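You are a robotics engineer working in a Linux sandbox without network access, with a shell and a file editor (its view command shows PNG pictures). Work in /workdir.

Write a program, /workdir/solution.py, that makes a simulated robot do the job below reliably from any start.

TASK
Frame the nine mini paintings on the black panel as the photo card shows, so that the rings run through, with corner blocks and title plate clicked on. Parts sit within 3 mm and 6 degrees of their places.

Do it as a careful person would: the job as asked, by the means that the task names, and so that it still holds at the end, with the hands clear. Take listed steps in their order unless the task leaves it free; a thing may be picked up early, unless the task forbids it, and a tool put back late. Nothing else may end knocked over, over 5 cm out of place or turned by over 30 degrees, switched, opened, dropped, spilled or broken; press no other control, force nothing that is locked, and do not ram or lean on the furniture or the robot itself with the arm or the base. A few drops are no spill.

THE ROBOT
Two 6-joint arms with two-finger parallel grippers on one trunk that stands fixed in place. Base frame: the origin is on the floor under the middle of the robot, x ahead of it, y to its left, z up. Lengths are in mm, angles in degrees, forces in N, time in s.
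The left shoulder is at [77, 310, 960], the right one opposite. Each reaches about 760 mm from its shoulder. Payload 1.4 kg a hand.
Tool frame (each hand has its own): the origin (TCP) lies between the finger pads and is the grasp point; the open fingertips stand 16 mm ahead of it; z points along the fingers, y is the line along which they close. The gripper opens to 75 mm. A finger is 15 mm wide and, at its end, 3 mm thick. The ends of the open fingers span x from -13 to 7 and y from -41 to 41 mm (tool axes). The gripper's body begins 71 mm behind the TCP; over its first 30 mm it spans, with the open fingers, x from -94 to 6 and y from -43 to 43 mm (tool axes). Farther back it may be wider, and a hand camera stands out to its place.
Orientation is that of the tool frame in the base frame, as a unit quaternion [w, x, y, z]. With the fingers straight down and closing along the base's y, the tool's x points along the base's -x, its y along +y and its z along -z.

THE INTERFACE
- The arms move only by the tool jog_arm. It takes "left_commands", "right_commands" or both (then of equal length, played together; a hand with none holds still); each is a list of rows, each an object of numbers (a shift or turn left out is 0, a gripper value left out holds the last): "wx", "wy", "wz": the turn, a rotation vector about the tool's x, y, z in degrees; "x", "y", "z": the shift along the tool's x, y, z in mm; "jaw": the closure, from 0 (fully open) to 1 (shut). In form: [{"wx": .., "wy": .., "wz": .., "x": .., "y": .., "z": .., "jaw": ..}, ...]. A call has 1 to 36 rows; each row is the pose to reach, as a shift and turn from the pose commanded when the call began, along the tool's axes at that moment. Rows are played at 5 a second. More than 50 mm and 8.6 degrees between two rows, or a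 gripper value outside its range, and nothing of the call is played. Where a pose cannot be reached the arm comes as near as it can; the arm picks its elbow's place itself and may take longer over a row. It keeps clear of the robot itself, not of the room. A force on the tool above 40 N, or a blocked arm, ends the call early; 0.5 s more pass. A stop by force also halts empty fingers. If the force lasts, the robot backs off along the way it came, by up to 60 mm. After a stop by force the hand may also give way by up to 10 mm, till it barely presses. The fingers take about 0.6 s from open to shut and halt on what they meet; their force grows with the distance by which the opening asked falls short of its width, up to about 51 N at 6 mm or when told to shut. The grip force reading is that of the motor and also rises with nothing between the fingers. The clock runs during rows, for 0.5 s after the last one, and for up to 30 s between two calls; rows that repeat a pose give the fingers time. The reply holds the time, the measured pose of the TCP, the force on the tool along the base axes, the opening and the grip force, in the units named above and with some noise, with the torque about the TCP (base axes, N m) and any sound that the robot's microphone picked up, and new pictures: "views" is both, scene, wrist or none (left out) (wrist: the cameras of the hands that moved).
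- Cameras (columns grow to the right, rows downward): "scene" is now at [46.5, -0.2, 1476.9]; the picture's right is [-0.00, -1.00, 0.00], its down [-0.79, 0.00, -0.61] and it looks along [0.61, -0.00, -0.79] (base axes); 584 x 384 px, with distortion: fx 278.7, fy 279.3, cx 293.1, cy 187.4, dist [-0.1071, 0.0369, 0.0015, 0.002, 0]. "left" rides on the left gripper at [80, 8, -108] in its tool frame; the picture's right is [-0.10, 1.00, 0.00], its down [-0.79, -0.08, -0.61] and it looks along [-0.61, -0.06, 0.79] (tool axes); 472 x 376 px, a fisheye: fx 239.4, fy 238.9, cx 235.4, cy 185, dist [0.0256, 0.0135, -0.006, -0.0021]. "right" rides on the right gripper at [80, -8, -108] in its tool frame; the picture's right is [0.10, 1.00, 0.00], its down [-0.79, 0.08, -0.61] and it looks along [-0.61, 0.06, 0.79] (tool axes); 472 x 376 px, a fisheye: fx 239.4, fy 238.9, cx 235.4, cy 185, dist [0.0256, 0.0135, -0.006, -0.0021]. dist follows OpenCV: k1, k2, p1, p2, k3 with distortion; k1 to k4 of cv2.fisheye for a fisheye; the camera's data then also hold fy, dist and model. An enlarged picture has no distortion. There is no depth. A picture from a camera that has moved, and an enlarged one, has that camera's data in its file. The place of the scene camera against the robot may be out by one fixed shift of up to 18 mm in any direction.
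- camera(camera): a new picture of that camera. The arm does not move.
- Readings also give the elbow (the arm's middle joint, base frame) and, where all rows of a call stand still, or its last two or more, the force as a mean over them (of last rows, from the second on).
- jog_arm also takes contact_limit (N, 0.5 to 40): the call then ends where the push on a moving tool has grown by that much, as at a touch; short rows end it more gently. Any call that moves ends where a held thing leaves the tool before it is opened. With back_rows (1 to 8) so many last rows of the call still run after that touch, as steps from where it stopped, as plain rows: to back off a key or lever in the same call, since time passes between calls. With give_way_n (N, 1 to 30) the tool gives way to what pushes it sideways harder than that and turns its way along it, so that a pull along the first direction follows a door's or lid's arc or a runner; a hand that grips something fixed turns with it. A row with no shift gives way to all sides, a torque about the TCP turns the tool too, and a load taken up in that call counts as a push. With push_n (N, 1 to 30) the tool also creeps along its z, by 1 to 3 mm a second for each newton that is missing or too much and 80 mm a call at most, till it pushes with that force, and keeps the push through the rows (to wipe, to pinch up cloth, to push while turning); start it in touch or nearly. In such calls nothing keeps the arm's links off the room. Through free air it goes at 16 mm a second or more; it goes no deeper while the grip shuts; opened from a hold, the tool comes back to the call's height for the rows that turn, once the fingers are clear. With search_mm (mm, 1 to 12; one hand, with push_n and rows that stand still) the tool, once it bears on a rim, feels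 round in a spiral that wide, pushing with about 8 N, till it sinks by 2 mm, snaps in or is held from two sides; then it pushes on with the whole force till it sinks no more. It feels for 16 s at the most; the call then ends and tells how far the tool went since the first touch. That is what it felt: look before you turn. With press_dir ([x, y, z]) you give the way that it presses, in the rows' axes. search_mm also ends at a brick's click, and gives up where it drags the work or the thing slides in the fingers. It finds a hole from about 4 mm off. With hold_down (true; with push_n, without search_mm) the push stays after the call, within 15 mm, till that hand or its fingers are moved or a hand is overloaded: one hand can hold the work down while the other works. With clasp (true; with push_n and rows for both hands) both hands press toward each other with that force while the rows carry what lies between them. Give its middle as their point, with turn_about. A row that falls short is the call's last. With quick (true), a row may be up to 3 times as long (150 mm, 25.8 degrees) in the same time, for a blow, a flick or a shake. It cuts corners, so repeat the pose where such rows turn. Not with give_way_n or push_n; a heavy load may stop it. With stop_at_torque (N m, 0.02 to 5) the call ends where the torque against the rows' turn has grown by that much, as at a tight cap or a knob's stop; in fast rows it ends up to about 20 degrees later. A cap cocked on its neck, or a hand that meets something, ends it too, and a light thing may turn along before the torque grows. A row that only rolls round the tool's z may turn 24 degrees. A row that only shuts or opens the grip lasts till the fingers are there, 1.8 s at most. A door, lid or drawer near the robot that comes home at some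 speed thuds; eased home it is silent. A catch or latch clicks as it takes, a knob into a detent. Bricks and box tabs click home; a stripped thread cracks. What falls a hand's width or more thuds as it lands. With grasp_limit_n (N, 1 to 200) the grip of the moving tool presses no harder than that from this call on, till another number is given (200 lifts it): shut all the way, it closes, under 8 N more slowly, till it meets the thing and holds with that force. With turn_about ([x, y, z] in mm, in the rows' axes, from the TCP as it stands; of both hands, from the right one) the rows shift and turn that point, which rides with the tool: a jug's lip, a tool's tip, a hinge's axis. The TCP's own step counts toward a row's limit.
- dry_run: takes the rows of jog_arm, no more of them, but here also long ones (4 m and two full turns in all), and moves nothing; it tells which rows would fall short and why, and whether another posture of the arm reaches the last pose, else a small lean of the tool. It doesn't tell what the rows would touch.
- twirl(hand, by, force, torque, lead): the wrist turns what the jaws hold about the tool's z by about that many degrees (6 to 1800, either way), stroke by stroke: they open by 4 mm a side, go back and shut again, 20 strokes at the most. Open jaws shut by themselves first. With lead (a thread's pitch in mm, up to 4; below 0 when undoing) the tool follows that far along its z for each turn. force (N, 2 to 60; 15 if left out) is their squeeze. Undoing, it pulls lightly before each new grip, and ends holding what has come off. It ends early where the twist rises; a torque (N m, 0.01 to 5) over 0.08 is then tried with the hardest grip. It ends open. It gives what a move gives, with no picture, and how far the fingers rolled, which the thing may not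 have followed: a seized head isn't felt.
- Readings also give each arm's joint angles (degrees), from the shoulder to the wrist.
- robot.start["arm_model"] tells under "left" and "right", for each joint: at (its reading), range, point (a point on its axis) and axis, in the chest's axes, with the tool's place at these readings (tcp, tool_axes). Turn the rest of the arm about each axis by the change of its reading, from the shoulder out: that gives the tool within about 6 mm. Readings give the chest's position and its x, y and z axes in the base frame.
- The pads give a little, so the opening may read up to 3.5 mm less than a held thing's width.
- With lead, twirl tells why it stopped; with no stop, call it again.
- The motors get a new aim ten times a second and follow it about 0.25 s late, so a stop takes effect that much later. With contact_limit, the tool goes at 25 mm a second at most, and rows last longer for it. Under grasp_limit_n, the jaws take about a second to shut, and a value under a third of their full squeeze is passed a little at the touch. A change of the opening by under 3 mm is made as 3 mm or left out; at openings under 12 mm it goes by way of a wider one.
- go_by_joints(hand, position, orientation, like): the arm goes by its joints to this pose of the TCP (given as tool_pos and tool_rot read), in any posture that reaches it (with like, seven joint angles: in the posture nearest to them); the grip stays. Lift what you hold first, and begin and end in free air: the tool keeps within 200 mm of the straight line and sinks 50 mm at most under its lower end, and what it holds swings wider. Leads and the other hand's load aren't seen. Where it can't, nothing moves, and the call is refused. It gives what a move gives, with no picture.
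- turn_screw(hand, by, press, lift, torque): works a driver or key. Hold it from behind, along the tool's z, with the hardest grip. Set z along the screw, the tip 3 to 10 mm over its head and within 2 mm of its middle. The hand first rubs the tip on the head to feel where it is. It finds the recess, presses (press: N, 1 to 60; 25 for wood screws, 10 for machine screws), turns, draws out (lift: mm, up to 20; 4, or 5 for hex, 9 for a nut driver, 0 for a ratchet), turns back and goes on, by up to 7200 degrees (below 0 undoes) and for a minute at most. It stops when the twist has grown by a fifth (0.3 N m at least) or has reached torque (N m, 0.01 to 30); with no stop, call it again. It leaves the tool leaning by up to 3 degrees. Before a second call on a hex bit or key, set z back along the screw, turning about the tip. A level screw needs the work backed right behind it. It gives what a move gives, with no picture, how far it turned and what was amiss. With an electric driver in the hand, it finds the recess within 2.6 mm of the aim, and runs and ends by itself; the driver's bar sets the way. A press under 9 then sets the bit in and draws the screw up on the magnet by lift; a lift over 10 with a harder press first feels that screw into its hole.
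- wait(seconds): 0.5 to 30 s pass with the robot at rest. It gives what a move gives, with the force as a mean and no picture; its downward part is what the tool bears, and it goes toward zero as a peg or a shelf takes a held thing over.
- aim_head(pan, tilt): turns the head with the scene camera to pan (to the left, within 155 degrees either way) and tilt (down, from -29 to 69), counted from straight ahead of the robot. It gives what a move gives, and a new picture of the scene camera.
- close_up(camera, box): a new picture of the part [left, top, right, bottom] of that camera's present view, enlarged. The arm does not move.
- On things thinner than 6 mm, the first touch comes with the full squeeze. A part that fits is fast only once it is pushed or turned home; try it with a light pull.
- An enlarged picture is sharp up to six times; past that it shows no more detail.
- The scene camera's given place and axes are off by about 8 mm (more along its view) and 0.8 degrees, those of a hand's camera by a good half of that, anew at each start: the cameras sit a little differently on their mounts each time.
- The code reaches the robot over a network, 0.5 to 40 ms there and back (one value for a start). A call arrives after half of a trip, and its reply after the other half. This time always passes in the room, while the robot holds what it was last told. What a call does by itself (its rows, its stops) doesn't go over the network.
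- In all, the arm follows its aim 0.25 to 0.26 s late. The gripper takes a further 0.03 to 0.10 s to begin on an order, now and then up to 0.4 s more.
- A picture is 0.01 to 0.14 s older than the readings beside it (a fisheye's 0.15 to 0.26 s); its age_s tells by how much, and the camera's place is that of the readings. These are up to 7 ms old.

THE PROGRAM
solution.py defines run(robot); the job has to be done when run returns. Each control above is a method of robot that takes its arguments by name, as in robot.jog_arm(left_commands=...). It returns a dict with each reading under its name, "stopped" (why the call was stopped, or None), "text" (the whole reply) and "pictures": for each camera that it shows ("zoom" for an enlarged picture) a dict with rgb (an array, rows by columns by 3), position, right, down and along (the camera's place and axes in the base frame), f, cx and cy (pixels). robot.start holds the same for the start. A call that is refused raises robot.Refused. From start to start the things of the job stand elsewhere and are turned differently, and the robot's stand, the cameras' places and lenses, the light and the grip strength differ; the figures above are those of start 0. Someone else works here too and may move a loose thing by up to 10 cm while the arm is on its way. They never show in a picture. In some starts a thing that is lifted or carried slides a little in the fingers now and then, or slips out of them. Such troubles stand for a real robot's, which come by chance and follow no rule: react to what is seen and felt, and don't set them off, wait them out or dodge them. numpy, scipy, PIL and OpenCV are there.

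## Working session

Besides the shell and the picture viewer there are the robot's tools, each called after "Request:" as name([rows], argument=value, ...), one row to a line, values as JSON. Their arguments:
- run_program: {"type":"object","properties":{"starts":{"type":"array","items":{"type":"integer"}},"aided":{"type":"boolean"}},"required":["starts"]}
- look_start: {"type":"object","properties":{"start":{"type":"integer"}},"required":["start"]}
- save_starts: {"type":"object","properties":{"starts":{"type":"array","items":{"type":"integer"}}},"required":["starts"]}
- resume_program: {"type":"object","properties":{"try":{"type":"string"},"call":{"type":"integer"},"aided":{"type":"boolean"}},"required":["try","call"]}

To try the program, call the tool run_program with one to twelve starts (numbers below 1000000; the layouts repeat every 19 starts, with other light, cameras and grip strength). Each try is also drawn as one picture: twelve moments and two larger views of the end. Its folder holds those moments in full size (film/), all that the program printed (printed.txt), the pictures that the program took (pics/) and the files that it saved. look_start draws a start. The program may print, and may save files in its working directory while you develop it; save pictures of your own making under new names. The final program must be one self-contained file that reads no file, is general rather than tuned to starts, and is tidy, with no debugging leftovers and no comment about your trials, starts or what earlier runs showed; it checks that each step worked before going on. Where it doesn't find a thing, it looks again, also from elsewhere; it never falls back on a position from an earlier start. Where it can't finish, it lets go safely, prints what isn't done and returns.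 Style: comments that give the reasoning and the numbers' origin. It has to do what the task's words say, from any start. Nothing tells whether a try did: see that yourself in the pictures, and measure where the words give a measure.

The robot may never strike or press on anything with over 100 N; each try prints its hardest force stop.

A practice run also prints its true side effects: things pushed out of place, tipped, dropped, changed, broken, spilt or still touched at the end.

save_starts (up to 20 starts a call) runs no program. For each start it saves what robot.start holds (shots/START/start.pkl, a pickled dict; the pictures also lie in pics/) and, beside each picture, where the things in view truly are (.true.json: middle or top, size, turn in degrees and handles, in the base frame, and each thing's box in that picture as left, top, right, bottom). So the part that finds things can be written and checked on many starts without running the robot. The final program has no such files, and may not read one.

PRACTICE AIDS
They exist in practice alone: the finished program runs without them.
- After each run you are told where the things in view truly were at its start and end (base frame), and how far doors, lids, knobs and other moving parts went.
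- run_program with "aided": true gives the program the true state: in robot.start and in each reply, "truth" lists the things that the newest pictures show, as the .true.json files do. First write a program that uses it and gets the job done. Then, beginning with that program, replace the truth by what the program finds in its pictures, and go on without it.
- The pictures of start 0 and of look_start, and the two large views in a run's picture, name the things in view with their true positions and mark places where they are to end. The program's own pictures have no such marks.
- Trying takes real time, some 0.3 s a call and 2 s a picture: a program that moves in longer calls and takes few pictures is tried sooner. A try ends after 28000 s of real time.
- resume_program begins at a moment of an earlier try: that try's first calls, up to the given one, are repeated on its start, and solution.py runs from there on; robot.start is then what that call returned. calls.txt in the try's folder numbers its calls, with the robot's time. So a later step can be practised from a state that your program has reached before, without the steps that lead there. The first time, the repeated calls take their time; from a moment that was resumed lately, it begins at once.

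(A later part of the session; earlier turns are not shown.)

```bash
cd /workdir && cat src/45_bench.py
```

```text
# ----------------------------------------------------------------------------
# The table and what is on it, as the head's camera shows them.
# ----------------------------------------------------------------------------

def stitched(tiles):
    """One picture from enlarged parts of the same view."""
    f = float(np.median([tile['f'] for tile in tiles]))
    spans = [(np.array([(0, 0), tile['rgb'].shape[1::-1]]) - (tile['cx'], tile['cy'])) / tile['f'] for tile in tiles]
    low, high = np.min(spans, axis=0)[0], np.max(spans, axis=0)[1]
    flat = np.dstack(np.meshgrid(*(np.arange(a, b, 1 / f) for a, b in zip(low, high))))
    image, depth = np.zeros((*flat.shape[:2], 3), np.uint8), np.full(flat.shape[:2], -np.inf)
    for tile in tiles:
        pixels = np.float32(flat * tile['f'] + (tile['cx'], tile['cy']))
        inner = np.minimum(pixels, np.array(tile['rgb'].shape[1::-1]) - 1 - pixels).min(axis=2)
        part = cv2.remap(tile['rgb'], pixels, None, cv2.INTER_CUBIC, borderMode=cv2.BORDER_REPLICATE)
        image[inner > depth], depth = part[inner > depth], np.maximum(depth, inner)
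    return dict(tiles[0], rgb=image, f=f, fy=f, cx=-low[0] * f, cy=-low[1] * f)


def table_grid(level, step):
    """Level points over all that the arms can reach."""
    x, y = np.meshgrid(np.arange(120, 920, step), np.arange(-860, 860, step), indexing='ij')
    return np.dstack([x, y, np.full(x.shape, level)]).astype(float)


def patches(view, evidence, level, size, margin=0.0):
    """Level rectangles that hold more of the evidence than the bands beside them: (middle, yaw), best first."""
    step = float(np.clip(min(size) / 10, 2.5, 5))
    grid = table_grid(level, step)
    pixels = view.project(grid)
    top = sample(cv2.GaussianBlur(np.float32(evidence), (0, 0), 0.4 * step), pixels)[..., 0]
    rows, columns = (2 * round(side / step / 2) + 1 for side in size)
    down, across = (round((side / 2 + margin) / step + 2) for side in size)
    span = math.ceil(math.hypot(*top.shape))
    best, yaws = np.zeros(top.shape, np.float32), np.zeros(top.shape)
    for yaw in np.arange(0, 90 if size[0] == size[1] else 180, 3 if max(size) > 150 else 10):
        warp = cv2.getRotationMatrix2D((top.shape[1] / 2, top.shape[0] / 2), -float(yaw), 1)
        warp[:, 2] += (span - np.array(top.shape[::-1])) / 2
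        turned = cv2.warpAffine(top, warp, (span, span))
        ends, sides = cv2.blur(turned, (columns, 3)), cv2.blur(turned, (3, rows))
        beside = (np.maximum(np.roll(ends, down, 0), np.roll(ends, -down, 0)) * size[1]
                  + np.maximum(np.roll(sides, across, 1), np.roll(sides, -across, 1)) * size[0]) / sum(size)
        response = cv2.warpAffine(cv2.blur(turned, (columns, rows)) - 0.8 * beside, warp, top.shape[::-1],
                                  flags=cv2.WARP_INVERSE_MAP | cv2.INTER_LINEAR)
        yaws[response > best], best = yaw, np.maximum(best, response)
    best[~view.inside(pixels)] = 0
    while best.max() > 0.04:
        peak = np.unravel_index(best.argmax(), best.shape)
        yield grid[peak], yaws[peak]
        local = (grid - grid[peak]) @ rotation((0, 0, yaws[peak]))
        best[(np.abs(local[..., :2]) < np.array(size) / 2 + min(size) / 3).all(axis=2)] = 0


def pad_patterns(view, level, count):
    """Where three by three light squares lie at the pitch of the panel's pads: (middle, yaw)."""
    step = 4
    grid, ticks = table_grid(level, step), np.arange(-120, 121, step)
    top = np.log(sample(cv2.GaussianBlur(view.image.max(axis=2), (0, 0), 1.5), view.project(grid))[..., 0] + 10)
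    top, yaws, responses = np.pad(top, len(ticks) // 2, 'edge'), np.arange(0, 90, 3), []
    for yaw in yaws:
        local = np.dstack(np.meshgrid(ticks, ticks, indexing='ij')) @ rotation((0, 0, yaw))[:2, :2]
        pads = (np.abs((local + PITCH / 2) % PITCH - PITCH / 2) < 20).all(axis=2)
        field = (np.abs(local) < 1.5 * PITCH).all(axis=2)
        responses.append(cv2.matchTemplate(top, np.float32(field * (pads - pads[field].mean())), cv2.TM_CCORR))
    best, found = np.max(responses, axis=0), []
    for _ in range(count):
        peak = np.unravel_index(best.argmax(), best.shape)
        found.append((grid[peak], yaws[np.argmax([response[peak] for response in responses])]))
        best[np.linalg.norm(grid - grid[peak], axis=2) < PITCH / 2] = 0
    return found


class Survey:
    """A view of the table, with each pixel's evidence for each kind of thing.

    The limits lie between the tints of the materials: redness and yellowness are
    about 0.2 and 0.4 for the boards, 0.3 and 0.55 for the rails, 0.3 and 0.2 for
    the corner blocks, and 0.2 and 0.85 for the brass.
    """

    def __init__(self, view, places):
        # The table's grey is at most of the places; the rest is warmer or darker.
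        self.view, smooth, pixels = view, cv2.GaussianBlur(view.image, (0, 0), 0.8), view.project(places)
        colours = sample(smooth, pixels[view.inside(pixels)])
        red, yellow, light = tints(colours, 100)
        plain = (red + yellow <= np.median(red + yellow)) & (light >= np.percentile(light, 30))
        red, yellow, light = tints(smooth, np.median(colours[plain], axis=0))
        dark = ramp(light, -0.3, -0.6)
        paint = np.max([ramp(-red, 0.06, 0.2), ramp(-yellow, 0.06, 0.2), ramp(red, 0.5, 0.65) * (1 - dark),
                        ramp(yellow - 3 * red, 0.3, 0.6), ramp(red - 2 * yellow, 0.2, 0.35) * (1 - dark)], axis=0)
        self.wood = ramp(red + yellow, 0.15, 0.4) * (1 - dark)
        self.bare = (1 - ramp(red + yellow, 0.15, 0.4)) * ramp(light, -0.9, -0.6)
        self.glare = ramp(light, 0.03, 0.12) * ramp(smooth.min(axis=2), 170, 210)
        self.evidence = {
            PAINTING: np.maximum(paint, self.glare),
            PLATE: ramp(yellow - red, 0.28, 0.52) * ramp(red, -0.1, 0) * (1 - dark),
            CORNER: dark * ramp(red, 0.08, 0.18) * ramp(yellow - red, 0.2, 0.1),
            RAIL: ramp(red + yellow, 0.1, 1.1) * ramp(yellow - red, -0.05, 0.1) * (1 - paint)}

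    def share(self, kind, frame):
        """The mean evidence within the outline of a part's topmost solid."""
        covered = self.view.outline(Shape(kind.shape.solids[-1]), frame)
        return float(self.evidence[kind][covered].mean()) if covered.any() else 0.0

    def search(self, shape, frames, reach, count):
        """The best unlike poses that these give when slid over the level by up to `reach` (x, y) to meet edges."""
        found, grid = [], np.array(list(itertools.product(*(np.arange(-r, r + 1, 2.0) for r in reach), [0])))
        for frame in frames:
            moves = grid @ rotation((0, 0, heading(frame[:3, 0]))).T
            scores = moved_scores(self.view, shape, frame, moves)
            for _ in range(3):
                found.append((scores.max(), shift(*moves[scores.argmax()]) @ frame))
                scores[np.linalg.norm(moves - moves[scores.argmax()], axis=1) < 5] = 0
        chosen = []
        for _, frame in sorted(found, key=lambda item: -item[0]):
            if len(chosen) < count and all(max(np.divide(apart(frame, other), (4, 8))) > 1 for other in chosen):
                chosen.append(frame)
        return chosen


def levelled(frame):
    return pose(rotation(turn_onto(frame[:3, 2], Z_AXIS)) @ frame[:3, :3], frame[:3, 3])


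def find_panel(survey, shape, level, doubt):
    """The panel's fit, when its face is within `doubt` of that level."""
    eye, fits = survey.view.camera[:3, 3], []
    tilt = 2.0 if doubt else 0.2
    for middle, yaw in pad_patterns(survey.view, level + BOSS_TOP, 6):
        places = [middle + (middle - eye) * rise / (middle[2] - eye[2]) for rise in np.arange(-doubt, doubt + 1, 15)]
        frames = [shift(*place - BOSS_TOP * Z_AXIS) @ turn(z=yaw + extra) for place in places for extra in range(0, 360, 90)]
        fits += [refine(shape, frame, [survey.view], [20, 20, 1 + doubt, tilt, tilt, 5])
                 for frame in survey.search(shape, frames, (12, 12), 3)]
        if max((fit.support for fit in fits), default=0) > 0.7:
            break
    return max(fits, key=lambda fit: fit.support, default=Fit(None))


def find_edge(survey, level, panel):
    """The table's near edge, as a frame whose x points onto the table."""
    best = (-1, None)
    for yaw in np.arange(-12, 12.1, 0.5):
        frame = shift(*panel[:2, 3], level) @ turn(z=yaw)
        x, y = np.meshgrid(np.arange(-120, -480, -1.0), np.arange(-400, 401, 10.0), indexing='ij')
        points = transform(frame, np.dstack([x, y, 0 * x]))
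        light = np.log(sample(survey.view.image, survey.view.project(points))[..., 2] + 10)
        # In blue the grey top is much lighter than its wooden rim and the floor.
        drop = np.percentile(light[:-3] - light[3:], 30, axis=1)
        if drop.max() > best[0]:
            best = (drop.max(), frame @ shift(x[np.argmax(drop > 0.7 * drop.max()), 0]))
    return best[1]


def find_sides(survey, edge):
    """How far the grey top reaches each way along its edge. Of its nearer 500 mm, a board covers 300."""
    sides = []
    for side in (-1, 1):
        x, y = np.meshgrid(np.arange(20, 520, 10.0), side * np.arange(400, 1100, 10.0))
        pixels = survey.view.project(transform(edge, np.dstack([x, y, 0 * x])))
        share = (sample(np.float32(survey.bare), pixels)[..., 0] * survey.view.inside(pixels)).mean(axis=1)
        beyond = [share[row:row + 6].max() < 0.3 for row in range(len(share) - 1)]
        sides.append(y[(beyond + [True]).index(True), 0])
    return sides


class Terrain:
    """A map, in cells of 1 mm, of how high the things stand. Each solid counts as flat-topped."""

    CORNER, SIZE = np.array([60, -900]), (960, 1800)

    def __init__(self, things, level):
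        self.maps = {0: np.full(self.SIZE, level, np.float32)}
        hulls = [transform(frame, solid.hull()) for shape, frame in things for solid in shape.solids]
        for hull in sorted(hulls, key=lambda points: points[:, 2].max()):
            outline = cv2.convexHull(np.int32(np.round((hull[:, :2] - self.CORNER)[:, ::-1] * 8)))
            cv2.fillConvexPoly(self.maps[0], outline, float(hull[:, 2].max()), shift=3)

    def at(self, points, margin=0):
        """The greatest height within `margin` of each point; below zero, the least."""
        if margin not in self.maps:
            size = 2 * abs(margin) + 1
            kernel = cv2.getStructuringElement(cv2.MORPH_ELLIPSE if size < 12 else cv2.MORPH_RECT, (size, size))
            self.maps[margin] = (cv2.dilate if margin > 0 else cv2.erode)(self.maps[0], kernel)
        cells = np.clip(np.round(points[..., :2] - self.CORNER).astype(int), 0, np.array(self.SIZE) - 1)
        return self.maps[margin][cells[..., 0], cells[..., 1]]

    def gap(self, points, margin=0):
        """How far the lowest of the points is above the things."""
        return (points[..., 2] - self.at(points, margin)).min(axis=-1)

    def rest(self, kind, frame, margin=0):
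        """The pose in which a part comes to lie here: its middle as low as can be."""
        for _ in range(3):
            points, middle = transform(frame, kind.skin), transform(frame, kind.middle)
            heights = self.at(points, margin)
            if np.ptp(heights) < 0.5:
                break
            arms = np.column_stack([np.ones(len(points)), points[:, :2] - middle[:2]])
            rise, along_x, along_y = linprog([1, 0, 0], -arms, points[:, 2] - heights,
                                             bounds=[(None, None), *[(-0.2, 0.2)] * 2]).x
            frame = shift(z=rise) @ turn_about(np.degrees([along_y, -along_x, 0]), middle) @ frame
        return shift(z=-self.gap(transform(frame, kind.skin), margin)) @ frame


class Bench:
    """The table, the things that stay on it, and the parts."""

    OVERHANG = 25   # of the panel over the table's edge: no more than its rim, which is 17 to the pegs

    def __init__(self, survey, panel, card):
        self.panel, self.card = panel, card
        self.level = panel[2, 3] - PANEL_THICKNESS
        self.edge = find_edge(survey, self.level, panel)
        self.sides = find_sides(survey, self.edge)
        self.stand = card.obstacle(self.level)
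        self.boards, self.parts = [], []
        self.misses = []    # kinds and places for which a hand has looked in vain
        self.find_boards(survey)
        sides = np.vstack([transform(frame, shape.corners) for shape, frame in self.fixtures()])[:, 1]
        self.span = [sides.min(), sides.max()]

    def find_boards(self, survey):
        fits = []
        wood = survey.wood * self.on_table(survey) * ~survey.view.outline(PANEL, self.panel)
        for middle, yaw in self.best_patches(4, survey.view, wood, self.level + BOARD_THICKNESS, (260, 300)):
            frames = [shift(*middle[:2], self.level) @ turn(z=yaw + extra) for extra in (-3, 0, 3)]
            fits += [refine(BOARD, frame, [survey.view], [10, 10, 1, 0.1, 0.1, 5])
                     for frame in survey.search(BOARD, frames, (24, 24), 1)]
        self.boards = [shift(*fit.pose[:2, 3], self.level) @ turn(z=heading(fit.pose[:3, 0]))
                       for fit in sorted(fits, key=lambda fit: -fit.support)[:2] if fit.support > 0.45]

    def on_table(self, survey):
        """The pixels in which a part may show: not the floor, and not the card."""
        view = survey.view
        pixels = np.dstack(np.meshgrid(np.arange(view.width), np.arange(view.height)))
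        return (self.from_edge(view.on_level(pixels, self.level)) > -2) & ~view.outline(*self.stand)

    def best_patches(self, count, *arguments):
        """The first patches that are not beside the table."""
        return itertools.islice((patch for patch in patches(*arguments) if self.between_sides(patch[0])), count)

    def between_sides(self, points):
        along = (points - self.edge[:3, 3]) @ self.edge[:3, 1]
        return (along > self.sides[0] + 10) & (along < self.sides[1] - 10)

    def fixtures(self):
        return [(PANEL, self.panel), self.stand] + [(BOARD, frame) for frame in self.boards]

    def things(self, *left_out):
        return self.fixtures() + [(part.shape, part.pose) for part in self.lying() if part not in left_out]

    def terrain(self, *left_out):
        return Terrain(self.things(*left_out), self.level)

    def from_edge(self, points):
        return (points - self.edge[:3, 3]) @ self.edge[:3, 0]

    def within(self, points, margin):
        """Which points are sure to be on the table: its sides lie beyond all that has been seen on it."""
        return (self.from_edge(points) > margin) & (points[..., 1] > self.span[0]) & (points[..., 1] < self.span[1])

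    def on_panel(self, part):
        return PANEL.solids[0].distance(transform(inverse(self.panel), part.middle()[None]) * (1, 1, 0))[0] < 1

    def lying(self):
        return [part for part in self.parts if not part.grip]

    def loose(self):
        return [part for part in self.lying() if part.seat is None]

    def strays(self):
        return [part for part in self.loose() if self.on_panel(part)]

    def open_seats(self, part):
        """The seats that a part may take now. A corner block's cap covers the ends of two rails."""
        def taken(kind):
            return {other.seat for other in self.parts if other.kind is kind}

        def covered(seat):
            points = transform(self.panel @ part.kind.seats[seat], part.kind.skin)
            return any(other.shape.distance(transform(inverse(other.pose), points)).min() < 12
                       for other in self.strays() if other is not part)

        seats = [part.cell] if part.kind is PAINTING else range(len(part.kind.seats))
        return [seat for seat in seats if seat not in taken(part.kind) and not covered(seat)
                and (part.kind is not CORNER or {seat, (seat - 1) % 4} <= taken(RAIL))]

    def near_seats(self, part):
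        """The open seats on the robot's half of the panel's rim."""
        return [seat for seat in self.open_seats(part) if part.kind is not PAINTING
                and (self.panel[:3, :3] @ part.kind.seats[seat][:3, 3]) @ self.edge[:3, 0] < 50]

    def claim_seat(self, part):
        """Takes a part that is found on a seat as seated. A hand has yet to look at it."""
        for seat, yaw in itertools.product(self.open_seats(part), range(0, 360, part.kind.same)):
            frame = self.panel @ part.kind.seats[seat] @ turn(z=yaw)
            distance, angle = apart(frame, part.pose)
            if distance < 4 and angle < 6:
                part.seat, part.pose = seat, frame

    def assembly(self, *left_out):
        """The panel with what sits on it. The parts have some play, so their edges count less."""
        solids = [solid.moved(part.kind.seats[part.seat], 0.4) for part in self.parts
                  if part.seat is not None and part not in left_out for solid in part.shape.solids]
        return Shape(*PANEL.solids, *solids)

    def move_panel(self, frame):
        for part in self.lying():
            if self.on_panel(part):
                part.pose = frame @ inverse(self.panel) @ part.pose
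        self.panel = frame

    def station(self):
        """Where the panel is to lie for the work, and the room that it sweeps on the way there.

        The hands reach all seats upright once the middle pad is 410 mm ahead of the
        robot. For that its rim may jut over the table's edge.
        """
        corners = transform(self.panel, PANEL.solids[0].hull()[:4])
        inward, sideways, _ = self.edge[:3, :3].T
        pull = min(self.from_edge(corners).min() + self.OVERHANG, self.panel[0, 3] - 410)
        ground = Terrain([(BOARD, frame) for frame in self.boards], self.level)
        rim = transform(self.panel, Shape(PANEL.solids[0]).skin(10))
        while pull > 20:
            for aside in sorted(range(-40, 41, 5), key=abs):
                move = aside * sideways - pull * inward
                if ground.at(rim + move, 8).max() < self.level + 1:
                    outline = cv2.convexHull(np.float32(np.vstack([corners, corners + move])[:, :2]))[:, 0]
                    rings = [np.column_stack([outline, np.full(len(outline), self.level + z)]) for z in (0, 40)]
                    return shift(*move) @ self.panel, Shape(Solid(rings, rounding=5))
            pull -= 10
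        return None, None

    @staticmethod
    def lyings_near(survey, ground, kind, middle, yaw):
        """Poses of a part in a patch, for each way in which it can lie there."""
        eye, frames = survey.view.camera[:3, 3], []
        for lying in kind.lyings:
            if kind is RAIL:
                yaws = yaw + np.array([-1.5, 0, 1.5])
            elif kind is PLATE:
                yaws = yaw + np.arange(-10, 11, 5)
            else:
                yaws = np.arange(0, 90 if abs(lying[2, 2]) > 0.9 else 360, 10)
            for extra in yaws:
                frame = turn(z=extra) @ lying @ shift(*-kind.middle)
                height = ground.at(middle) - transform(frame, kind.skin)[:, 2].min()
                place = eye + (middle - eye) * (height - eye[2]) / (middle[2] - eye[2])
                frames.append(shift(*place) @ frame)
        return frames

    def fit_part(self, survey, ground, kind, frames):
        """The best fit of a part from these rough poses, and its score."""
        reach = {RAIL: (36, 14), PAINTING: (20, 20)}.get(kind, (10, 10))
        fits, tried, others = [], [], self.things()
        for frame in survey.search(kind.shape, frames, reach, 6):
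            sight = unit(transform(frame, kind.middle) - survey.view.camera[:3, 3])
            for margin in (-4, 4):
                guess = ground.rest(kind, frame, margin)
                rise = (transform(guess, kind.middle) - transform(frame, kind.middle))[2]
                guess = shift(*sight[:2] * rise / sight[2]) @ guess
                if any(d < 1.5 and a < 2 for d, a in (apart(guess, other) for other in tried)):
                    continue
                tried.append(guess)
                tilt = 0.4 if apart(guess, frame)[1] < 0.5 else 3.0
                fit = refine(kind.shape, guess, [survey.view], [5, 5, tilt, tilt, tilt, 8], others,
                             reaches=(5, 3, 3), pivot=transform(guess, kind.middle))
                fits.append((self.score(survey, kind, fit), fit.pose))
        return max(fits, key=lambda item: item[0], default=(0, None))

    def score(self, survey, kind, fit):
        """How sure it is that a part is there: mostly over 0.7 for a part and under 0.45 for anything else.

        Its edges tell the most, as strong light pales its colour and glare can hide its picture.
        Each time that a hand has looked there in vain takes some of the score away.
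        """
        view, middle = survey.view, transform(fit.pose, kind.middle)
        whole = view.inside(view.project(transform(fit.pose, kind.skin))).mean()
        score = fit.support * ramp(survey.share(kind, fit.pose), 0, 0.25) * ramp(whole, 0.5, 0.9)
        if kind is PAINTING:
            score *= 0.75 + 0.25 * ramp(self.card.likeness(view, fit.pose).max(), 0.4, 0.8)
        return score * 0.7 ** sum(other is kind and length(place - middle) < 20 for other, place in self.misses)

    def missing(self, kinds=KINDS):
        return sum(len(kind.seats) for kind in kinds) - sum(part.kind in kinds for part in self.parts)

    def find_parts(self, survey, least=0.5, doubted=()):
        """Looks for the parts that are missing from the list. `doubted` holds scores and parts just struck off it."""
        known, free = len(self.parts), self.on_table(survey)
        # Each kind is looked for twice, as a part stands out better once its neighbours are known.
        for kind in (kind for kind in 2 * KINDS if self.missing([kind])):
            survey.view.explain(self.things())
            for part in self.lying():
                free &= ~survey.view.outline(part.shape, part.pose)
            size, margin = {RAIL: ((195, 24), 6), CORNER: ((38, 38), 8), PLATE: ((80, 22), 2)}.get(kind, ((54, 54), 2))
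            level, ground = self.level + 5 + kind.middle[2], self.terrain()
            places = self.best_patches(self.missing([kind]) + 6, survey.view, survey.evidence[kind] * free, level, size, margin)
            found = [self.fit_part(survey, ground, kind, self.lyings_near(survey, ground, kind, *place)) for place in places]
            found += [(score, part.pose) for score, part in doubted if part.kind is kind]
            for score, frame in sorted(found, key=lambda item: -item[0]):
                if score > least and self.missing([kind]) and self.is_vacant(transform(frame, kind.middle)):
                    self.parts.append(Part(kind, frame))
                    self.span = [min(self.span[0], frame[1, 3]), max(self.span[1], frame[1, 3])]
        survey.view.explain([])
        self.name_paintings(survey)
        for part in sorted(self.parts[known:], key=lambda part: part.kind is CORNER):  # a block needs its rails
            if part.kind is not PAINTING:
                self.identify(survey.view, part)
            self.claim_seat(part)

    def is_vacant(self, point):
        return all(part.shape.distance(transform(inverse(part.pose), point[None]))[0] > 6 for part in self.lying())

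    def review(self, survey):
        """Follows the panel, keeps the parts that are still where they were, and looks for the others."""
        assembly, doubted = self.assembly(), []
        fits = [refine(assembly, frame, [survey.view], [10, 10, 0.5, 0.1, 0.1, 3])
                for frame in survey.search(assembly, [self.panel @ turn(z=yaw) for yaw in (-4, -2, 0, 2, 4)], (16, 16), 2)]
        fit = max(fits, key=lambda fit: fit.support, default=Fit(None))
        if fit.support < 0.55:
            fit = find_panel(survey, assembly, self.panel[2, 3], 0)
        if fit.support > 0.45:
            self.move_panel(shift(*fit.pose[:2, 3], self.panel[2, 3]) @ turn(z=heading(fit.pose[:3, 0])))
        for part in self.lying():
            fit = refine(part.shape, part.pose, [survey.view], [4, 4, 0.5, 0.5, 0.5, 5], self.things(part), (5, 3, 3))
            score = self.score(survey, part.kind, fit)
            if part.seat is not None:
                part.home &= part.looks > 2 or (score > 0.35 and self.seems_home(survey, part, fit))
                continue
            part.pose = fit.pose
            if score < 0.7:  # a part that has shifted along its length still fits somewhat
                self.parts.remove(part)
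                doubted.append((score + 0.05, part))
        self.find_parts(survey, doubted=doubted)

    def seems_home(self, survey, part, fit):
        """Whether a seated part looks right from the head, to which a raised part seems shifted."""
        if part.kind is PAINTING:
            likeness = self.card.likeness(survey.view, part.pose)
            if likeness[part.cell, 0] < likeness.max() - 0.03:
                return False
        distance, angle = apart(fit.pose, part.pose)
        return distance < 2.5 and angle < 4

    def name_paintings(self, survey):
        """Gives each new painting its cell of the card, and turns its frame the way the card has it."""
        new = [part for part in self.parts if part.kind is PAINTING and part.cell is None]
        cells = sorted(set(range(len(CELLS))) - {part.cell for part in self.parts})
        if new:
            likeness = np.array([self.card.likeness(survey.view, part.pose)[cells] for part in new])
            for index, choice in zip(*linear_sum_assignment(likeness.max(axis=2), maximize=True)):
                new[index].cell = cells[choice]
                new[index].pose = new[index].pose @ turn(z=90 * likeness[index, choice].argmax())

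    def identify(self, view, part):
        """Turns a part's pose to suit its picture, title or holes. Tells whether it was right before."""
        before = part.pose
        if part.kind is PAINTING:
            likeness = self.card.likeness(view, before)
            if likeness.max() > max(0.7, likeness[part.cell, 0] + 0.06):
                cell, quarters = map(int, np.unravel_index(likeness.argmax(), likeness.shape))
                for other in self.parts:
                    if other.cell == cell and other is not part:  # the two were taken for each other
                        other.cell, other.seat, other.home = part.cell, None, False
                part.cell, part.pose = cell, before @ turn(z=90 * quarters)
        elif part.kind is PLATE:
            if self.card.title_match(view, before @ turn(z=180)) > self.card.title_match(view, before) + 0.1:
                part.pose = before @ turn(z=180)
        elif part.kind is RAIL:
            flipped = before @ shift(z=RAIL.size[2]) @ turn(y=180)
            if self.holes_show(view, part, flipped) > self.holes_show(view, part, before):
                part.pose = flipped
        return part.pose is before

    def holes_show(self, view, rail, frame):
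        """Above zero if the rail's holes are seen where this pose has them, below if not; zero if out of sight."""
        if frame[:3, 2] @ unit(frame[:3, 3] - view.camera[:3, 3]) < 0.25:
            return 0.0
        fit = refine(HOLES, frame, [view], [2, 2, 2, 0.5, 0.5, 0.5], self.things(rail), reaches=(5, 3))
        return fit.support - 0.4 if fit.count else 0.0
```

```bash
cd /workdir && cat src/55_head.py src/70_job.py src/40_card.py
```

```text
# ----------------------------------------------------------------------------
# The head. All places are kept in the frame of its camera, levelled on the panel.
# ----------------------------------------------------------------------------

class Head:
    TILT = 54           # the table's whole depth is then in view, and so is the card
    TABLE_LEVEL = 750   # a first guess at the panel's face, good to 45 mm

    def __init__(self, robot):
        self.robot, self.pan, self.correction = robot, None, np.eye(4)

    def aim(self, pan):
        if pan != self.pan:
            self.pan, self.picture = pan, self.robot.aim_head(pan=pan, tilt=self.TILT)['pictures']['scene']

    def view(self, picture):
        return View(picture, given_pose(picture) @ self.correction)

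    def enlarged(self, points, border=0):
        view = self.view(self.picture)
        box = box_around(view.project(points), border, view, least=40)
        return self.robot.close_up(camera='scene', box=box)['pictures']['zoom']

    def survey(self, level, pan=0):
        """The table in six enlarged tiles, which show three times as much detail as the plain picture."""
        self.aim(pan)
        camera = self.view(self.picture).camera
        tiles = [self.enlarged(transform(camera, 500 * (rectangle(0.72, 0.46, 1, (x, y)))))
                 for y in (-0.1, 0.32) for x in (-0.66, 0, 0.66)]
        return Survey(self.view(stitched(tiles)), table_grid(level, 8)[25:85, 45:170])

    def read_card(self):
        """The card, found in the plain picture and read from an enlarged one; or None."""
        picture = self.robot.camera(camera='scene')['pictures']['scene']
        lens = np.array([[picture['f'], 0, picture['cx']], [0, picture['f'], picture['cy']], [0, 0, 1]])
        straight = cv2.undistort(picture['rgb'], lens, np.array(picture['dist']))
        rough = Card.find(self.view(dict(picture, rgb=straight, model=None)))
        return rough and (Card.find(self.view(self.enlarged(transform(rough.frame, Card.DRAWING), 10))) or rough)

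    def first_look(self):
        """The bench with its parts. If the panel or the card is not seen ahead, the head turns."""
        for pan in (0, 20, -20):
            survey = self.survey(self.TABLE_LEVEL, pan)
            fit = find_panel(survey, PANEL, self.TABLE_LEVEL, 45)
            if fit.support < 0.5:
                continue
            camera = survey.view.camera
            righting = turn_about(turn_onto(fit.pose[:3, 2], Z_AXIS), camera[:3, 3])
            self.correction = self.correction @ inverse(camera) @ righting @ camera
            survey.view.camera = righting @ camera
            card = self.read_card()
            if card:
                bench = Bench(survey, righting @ fit.pose, card)
                bench.find_parts(survey)
                return bench
        return None
# ----------------------------------------------------------------------------
# The job.
# ----------------------------------------------------------------------------

class Job:
    MOST_STEPS = 75         # the 18 parts take up to 30; the rest is for what goes wrong
    MOST_SLIDES = 6
    PANS = (0, 20, -20)     # where the head looks while something is missing

    def __init__(self, robot):
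        self.robot, self.head = robot, Head(robot)
        self.hands = [Hand(robot, name) for name in ('left', 'right')]
        self.arms = [hand.arm for hand in self.hands]
        self.bench, self.active, self.stale, self.slides = None, self.hands[0], False, 0

    def hand_of(self, arm):
        """That arm's hand, with the other out of its way."""
        self.park(arm)
        self.active = self.hands[self.arms.index(arm)]
        return self.active

    def park(self, but=None):
        for hand in self.hands:
            if hand.arm is not but and not hand.parked:
                self.active = hand
                hand.park()

    def put_away(self, hand):
        """Sets down what a hand still holds: it is not to be carried off the table."""
        hand.check_load()
        part = hand.arm.load
        if part:
            step = Planner(self.bench, self.arms, self.station()[1]).staged(part)
            self.hand_of(hand.arm).set_down(*((step.goal, step.rest) if step.arm else (part.pose, part.pose)))

    def look_over(self, pan=0):
        self.put_away(self.active)
        self.park()
        self.bench.review(self.head.survey(self.bench.level, pan))
        self.stale = False

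    def carry_out(self, step):
        hand, part = self.hand_of(step.arm), step.part
        if step.push:
            self.stale = True
            hand.nudge(part, step.grasp, step.rest, *step.push)
        elif hand.pick(part, step.grasp):
            if step.seat is None:
                hand.set_down(step.goal, step.rest)
                self.stale = apart(step.goal, step.rest)[1] > 1  # where it has tipped to is not sure
            else:
                hand.seat(step.seat, step.goal)

    def revisit(self, part):
        """Takes a hand to a seated part that is in doubt."""
        costs, _, frame = min(Planner(self.bench, self.arms).seating(part.kind, part.seat), key=lambda way: way[0].min())
        part.home = costs.min() == np.inf
        if not part.home:
            arm, index = np.unravel_index(costs.argmin(), costs.shape)
            hand, grasp = self.hand_of(self.arms[arm]), GRASPS[part.kind][index]
            hand.travel(hand.above(self.bench.panel @ frame @ grasp.frame, 14, grasp.width + 15), grasp.width + 15)
            hand.confirm(part)

    def slide_panel(self, station):
        """By the pad nearest to a line through the panel's middle, so that it does not swing."""
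        bench, terrain = self.bench, self.bench.terrain()
        way, best = unit((station - bench.panel)[:3, 3]), (np.inf,)
        self.slides, self.stale = self.slides + 1, True
        for cell, seat in enumerate(PAINTING.seats):
            if any(part.cell == cell and part.seat is not None for part in bench.parts):
                grasps = [grasp for grasp in GRASPS[PAINTING] if grasp.cost == 0]
            else:
                grasps = [Grasp(turn(z=yaw) @ pinch(-3, 4, -6.5, lean), 41.4, lean) for yaw in range(0, 360, 90)
                          for lean in LEANS]
            lever = transform(bench.panel, seat[:3, 3] + (0, 16, 0)) - bench.panel[:3, 3]
            costs = (grasp_costs(self.arms, terrain, bench.panel @ seat, grasps)
                     + [strain(arm, station @ seat @ np.array([grasp.frame for grasp in grasps])) for arm in self.arms]
                     + abs(np.cross(lever, way)[2]) / 15 - (lever @ way) / 100)
            arm, index = np.unravel_index(costs.argmin(), costs.shape)
            best = min(best, (costs.min(), self.arms[arm], seat, grasps[index]), key=lambda item: item[0])
        if best[0] < np.inf:
            self.hand_of(best[1]).slide_panel(station, *best[2:])

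    def station(self):
        return self.bench.station() if self.slides < self.MOST_SLIDES else (None, None)

    def advance(self):
        """Does the next thing that needs doing. Tells whether there was one."""
        bench = self.bench
        for hand in self.hands:
            if not hand.ready:
                self.hand_of(hand.arm).get_bearings()
                return True
        station, sweep = self.station()
        planner = Planner(bench, self.arms, sweep)

        def clearing(parts):
            return planner.next_step(parts, bench.open_seats, aside=True) or planner.next_nudge(parts)

        step = clearing(bench.strays())
        for part in bench.parts:
            if not step and part.seat is not None and not part.home:
                self.revisit(part)
                return True
        if sweep and not step:
            # Once the panel is drawn in, its near rim is by the table's edge, where a part that
            # slips would fall to the floor. So that rim is filled first.
            step = planner.next_step(bench.loose(), bench.near_seats, limit=3 * REGRIP)
            in_the_way = [part for part in bench.loose() if not bench.on_panel(part)
                          and sweep.distance(transform(part.pose, part.kind.skin)).min() < 2]
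            if not step and not in_the_way:
                self.slide_panel(station)
                return True
            step = step or clearing(in_the_way)
        wanted = [part for part in bench.loose() if bench.open_seats(part)]
        step = step or planner.next_step(wanted, bench.open_seats) or planner.next_nudge(wanted)
        if step:
            self.carry_out(step)
        return bool(step)

    def undone(self):
        notes = []
        for kind in KINDS:
            home = [part for part in self.bench.parts if part.kind is kind and part.home]
            if len(home) < len(kind.seats):
                notes.append(f'{len(kind.seats) - len(home)} x {kind.name} not in place')
            notes += [f'no click heard from a {part}' for part in home if kind.clicks and not part.clicked]
        return notes

    def work(self):
        """Works till a fresh look from the head shows nothing more to do."""
        idle = 0
        for _ in range(self.MOST_STEPS):
            try:
                if self.stale or idle:
                    self.look_over(self.PANS[max(idle - 1, 0)])
                idle = 0 if self.advance() else idle + 1
            except (Trouble, self.robot.Refused) as trouble:
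                print(f'Looking again: {trouble}')
                self.active.arm.note_failure()
                self.stale, idle = True, 0
            if idle > len(self.PANS) or (idle > 1 and not self.undone()):
                break

    def clear_hands(self):
        """Puts back what is still held, and parks."""
        for hand in self.hands:
            try:
                self.put_away(hand)
            except (Trouble, self.robot.Refused):
                hand.release()
            with contextlib.suppress(Trouble, self.robot.Refused):
                hand.park()

    def run(self):
        self.clear_hands()
        self.bench = self.head.first_look()
        if self.bench is None:
            print('Not done: the panel or the photo card is nowhere to be seen.')
            return
        for hand in self.hands:
            hand.bench = self.bench
        try:
            self.work()
        finally:
            self.clear_hands()
        print('Not done: ' + '; '.join(self.undone()) if self.undone() else 'Done: all parts are in place.')


def run(robot):
    Job(robot).run()
# ----------------------------------------------------------------------------
# Colours, and the photo card.
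# ----------------------------------------------------------------------------

def tints(colours, grey):
    """Redness, yellowness and lightness against a grey, as logarithms, so that shade tells little."""
    red, green, blue = np.moveaxis(np.log((np.maximum(colours, 0) + 10) / (np.asarray(grey) + 10)), -1, 0)
    return red - green, green - blue, (red + green + blue) / 3


def ramp(values, low, high):
    return np.clip((values - low) / (high - low), 0, 1)


def standardised(values):
    return unit((values - values.mean()).ravel())


class Card:
    """The photo card: a drawing of the finished panel, in the panel's own proportions."""

    DRAWING = np.array([[-128.0, 128, 0], [128, 128, 0], [128, -160, 0], [-128, -160, 0]])
    FOOT = np.array([0, -176.0, 0])  # the white margin below the drawing is 16 wide

    def __init__(self, view, frame):
        # `frame` lays the drawing at full size on the lines of sight through it.
        self.frame, self.eye = frame, view.camera[:3, 3]
        self.cells = [self.rings(view, frame @ shift(*seat[:2, 3])) for seat in PAINTING.seats]
        self.title = self.script(view, frame @ PLATE.seats[0], 66, 12)

    @classmethod
    def find(cls, view):
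        """The dark quadrilateral that has nine coloured cells with black between them, or None."""
        grey = np.log(cv2.GaussianBlur(view.image, (0, 0), 0.7).mean(axis=2) + 10)
        lens = np.array([[view.f, 0, view.centre[0]], [0, view.f, view.centre[1]], [0, 0, 1]])
        ticks = np.abs((np.arange(-94, 96, 4) + PITCH / 2) % PITCH - PITCH / 2) < 25
        pattern = standardised(np.outer(ticks, ticks).astype(float))
        best, found = 0.6, None
        for level in np.linspace(*np.percentile(grey, (1, 80)), 14):
            for contour in cv2.findContours(np.uint8(grey < level), cv2.RETR_LIST, cv2.CHAIN_APPROX_SIMPLE)[0]:
                corners = cv2.approxPolyDP(cv2.convexHull(contour), 4, True)[:, 0].astype(float)
                if len(corners) != 4 or cv2.contourArea(contour) < (0.12 * view.f) ** 2:
                    continue
                corners = corners[np.argsort(np.arctan2(*(corners - corners.mean(axis=0)).T[::-1]))]
                _, vector, place = cv2.solvePnP(cls.DRAWING, corners, lens, None, flags=cv2.SOLVEPNP_SQPNP)
                frame = view.camera @ pose(cv2.Rodrigues(vector)[0], place[:, 0])
                likeness = pattern @ standardised(np.log(view.flat(frame, 192, 192, 4).max(axis=2) + 10))
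                if likeness > best:
                    best, found = likeness, frame
        return None if found is None else cls(view, found)

    def obstacle(self, level):
        """The card and the room behind it, where its stand is. Its foot is on the table."""
        foot = transform(self.frame, self.FOOT)
        scale = (self.eye[2] - level) / (self.eye[2] - foot[2])
        size = 320 * scale
        frame = pose(self.frame[:3, :3], self.eye + scale * (foot - self.eye))
        return Shape(block(size + 8, size + 8, -40, 4, (0, size / 2))), frame

    @staticmethod
    def rings(view, frame):
        """The borders between a face's colours. Glare adds white, which goes with the channels' mean."""
        colours = view.flat(frame, 44, 44, 2)
        colours -= colours.mean(axis=2, keepdims=True)
        return cv2.GaussianBlur(colours, (0, 0), 0.7) - cv2.GaussianBlur(colours, (0, 0), 3)

    def likeness(self, view, frame):
        """How like a painting's face is to each cell, for each quarter turn of its frame.

        It is over 0.7 for the right one and at least 0.08 less for all others.
        """
        face = self.rings(view, frame @ shift(z=PAINTING.size[2]))
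        return np.array([[standardised(cell) @ standardised(np.rot90(face, -k)) for k in range(4)]
                         for cell in self.cells])

    @staticmethod
    def script(view, frame, width, height):
        """Dark strokes of about a millimetre, without the shade of their ground."""
        grey = np.float32(np.log(view.flat(frame, width, height, 0.5).mean(axis=2) + 10))
        return cv2.GaussianBlur(grey, (0, 0), 6) - cv2.GaussianBlur(grey, (0, 0), 1)

    def title_match(self, view, frame):
        """How like the plate's title is to the card's: about 0.8 the right way round, else 0.4."""
        face = self.script(view, frame @ shift(z=PLATE.size[2]), 76, 18)
        return max(cv2.matchTemplate(face, cv2.resize(self.title, None, fx=scale, fy=scale), cv2.TM_CCOEFF_NORMED).max()
                   for scale in (0.95, 0.98, 1.01, 1.04, 1.07))
```

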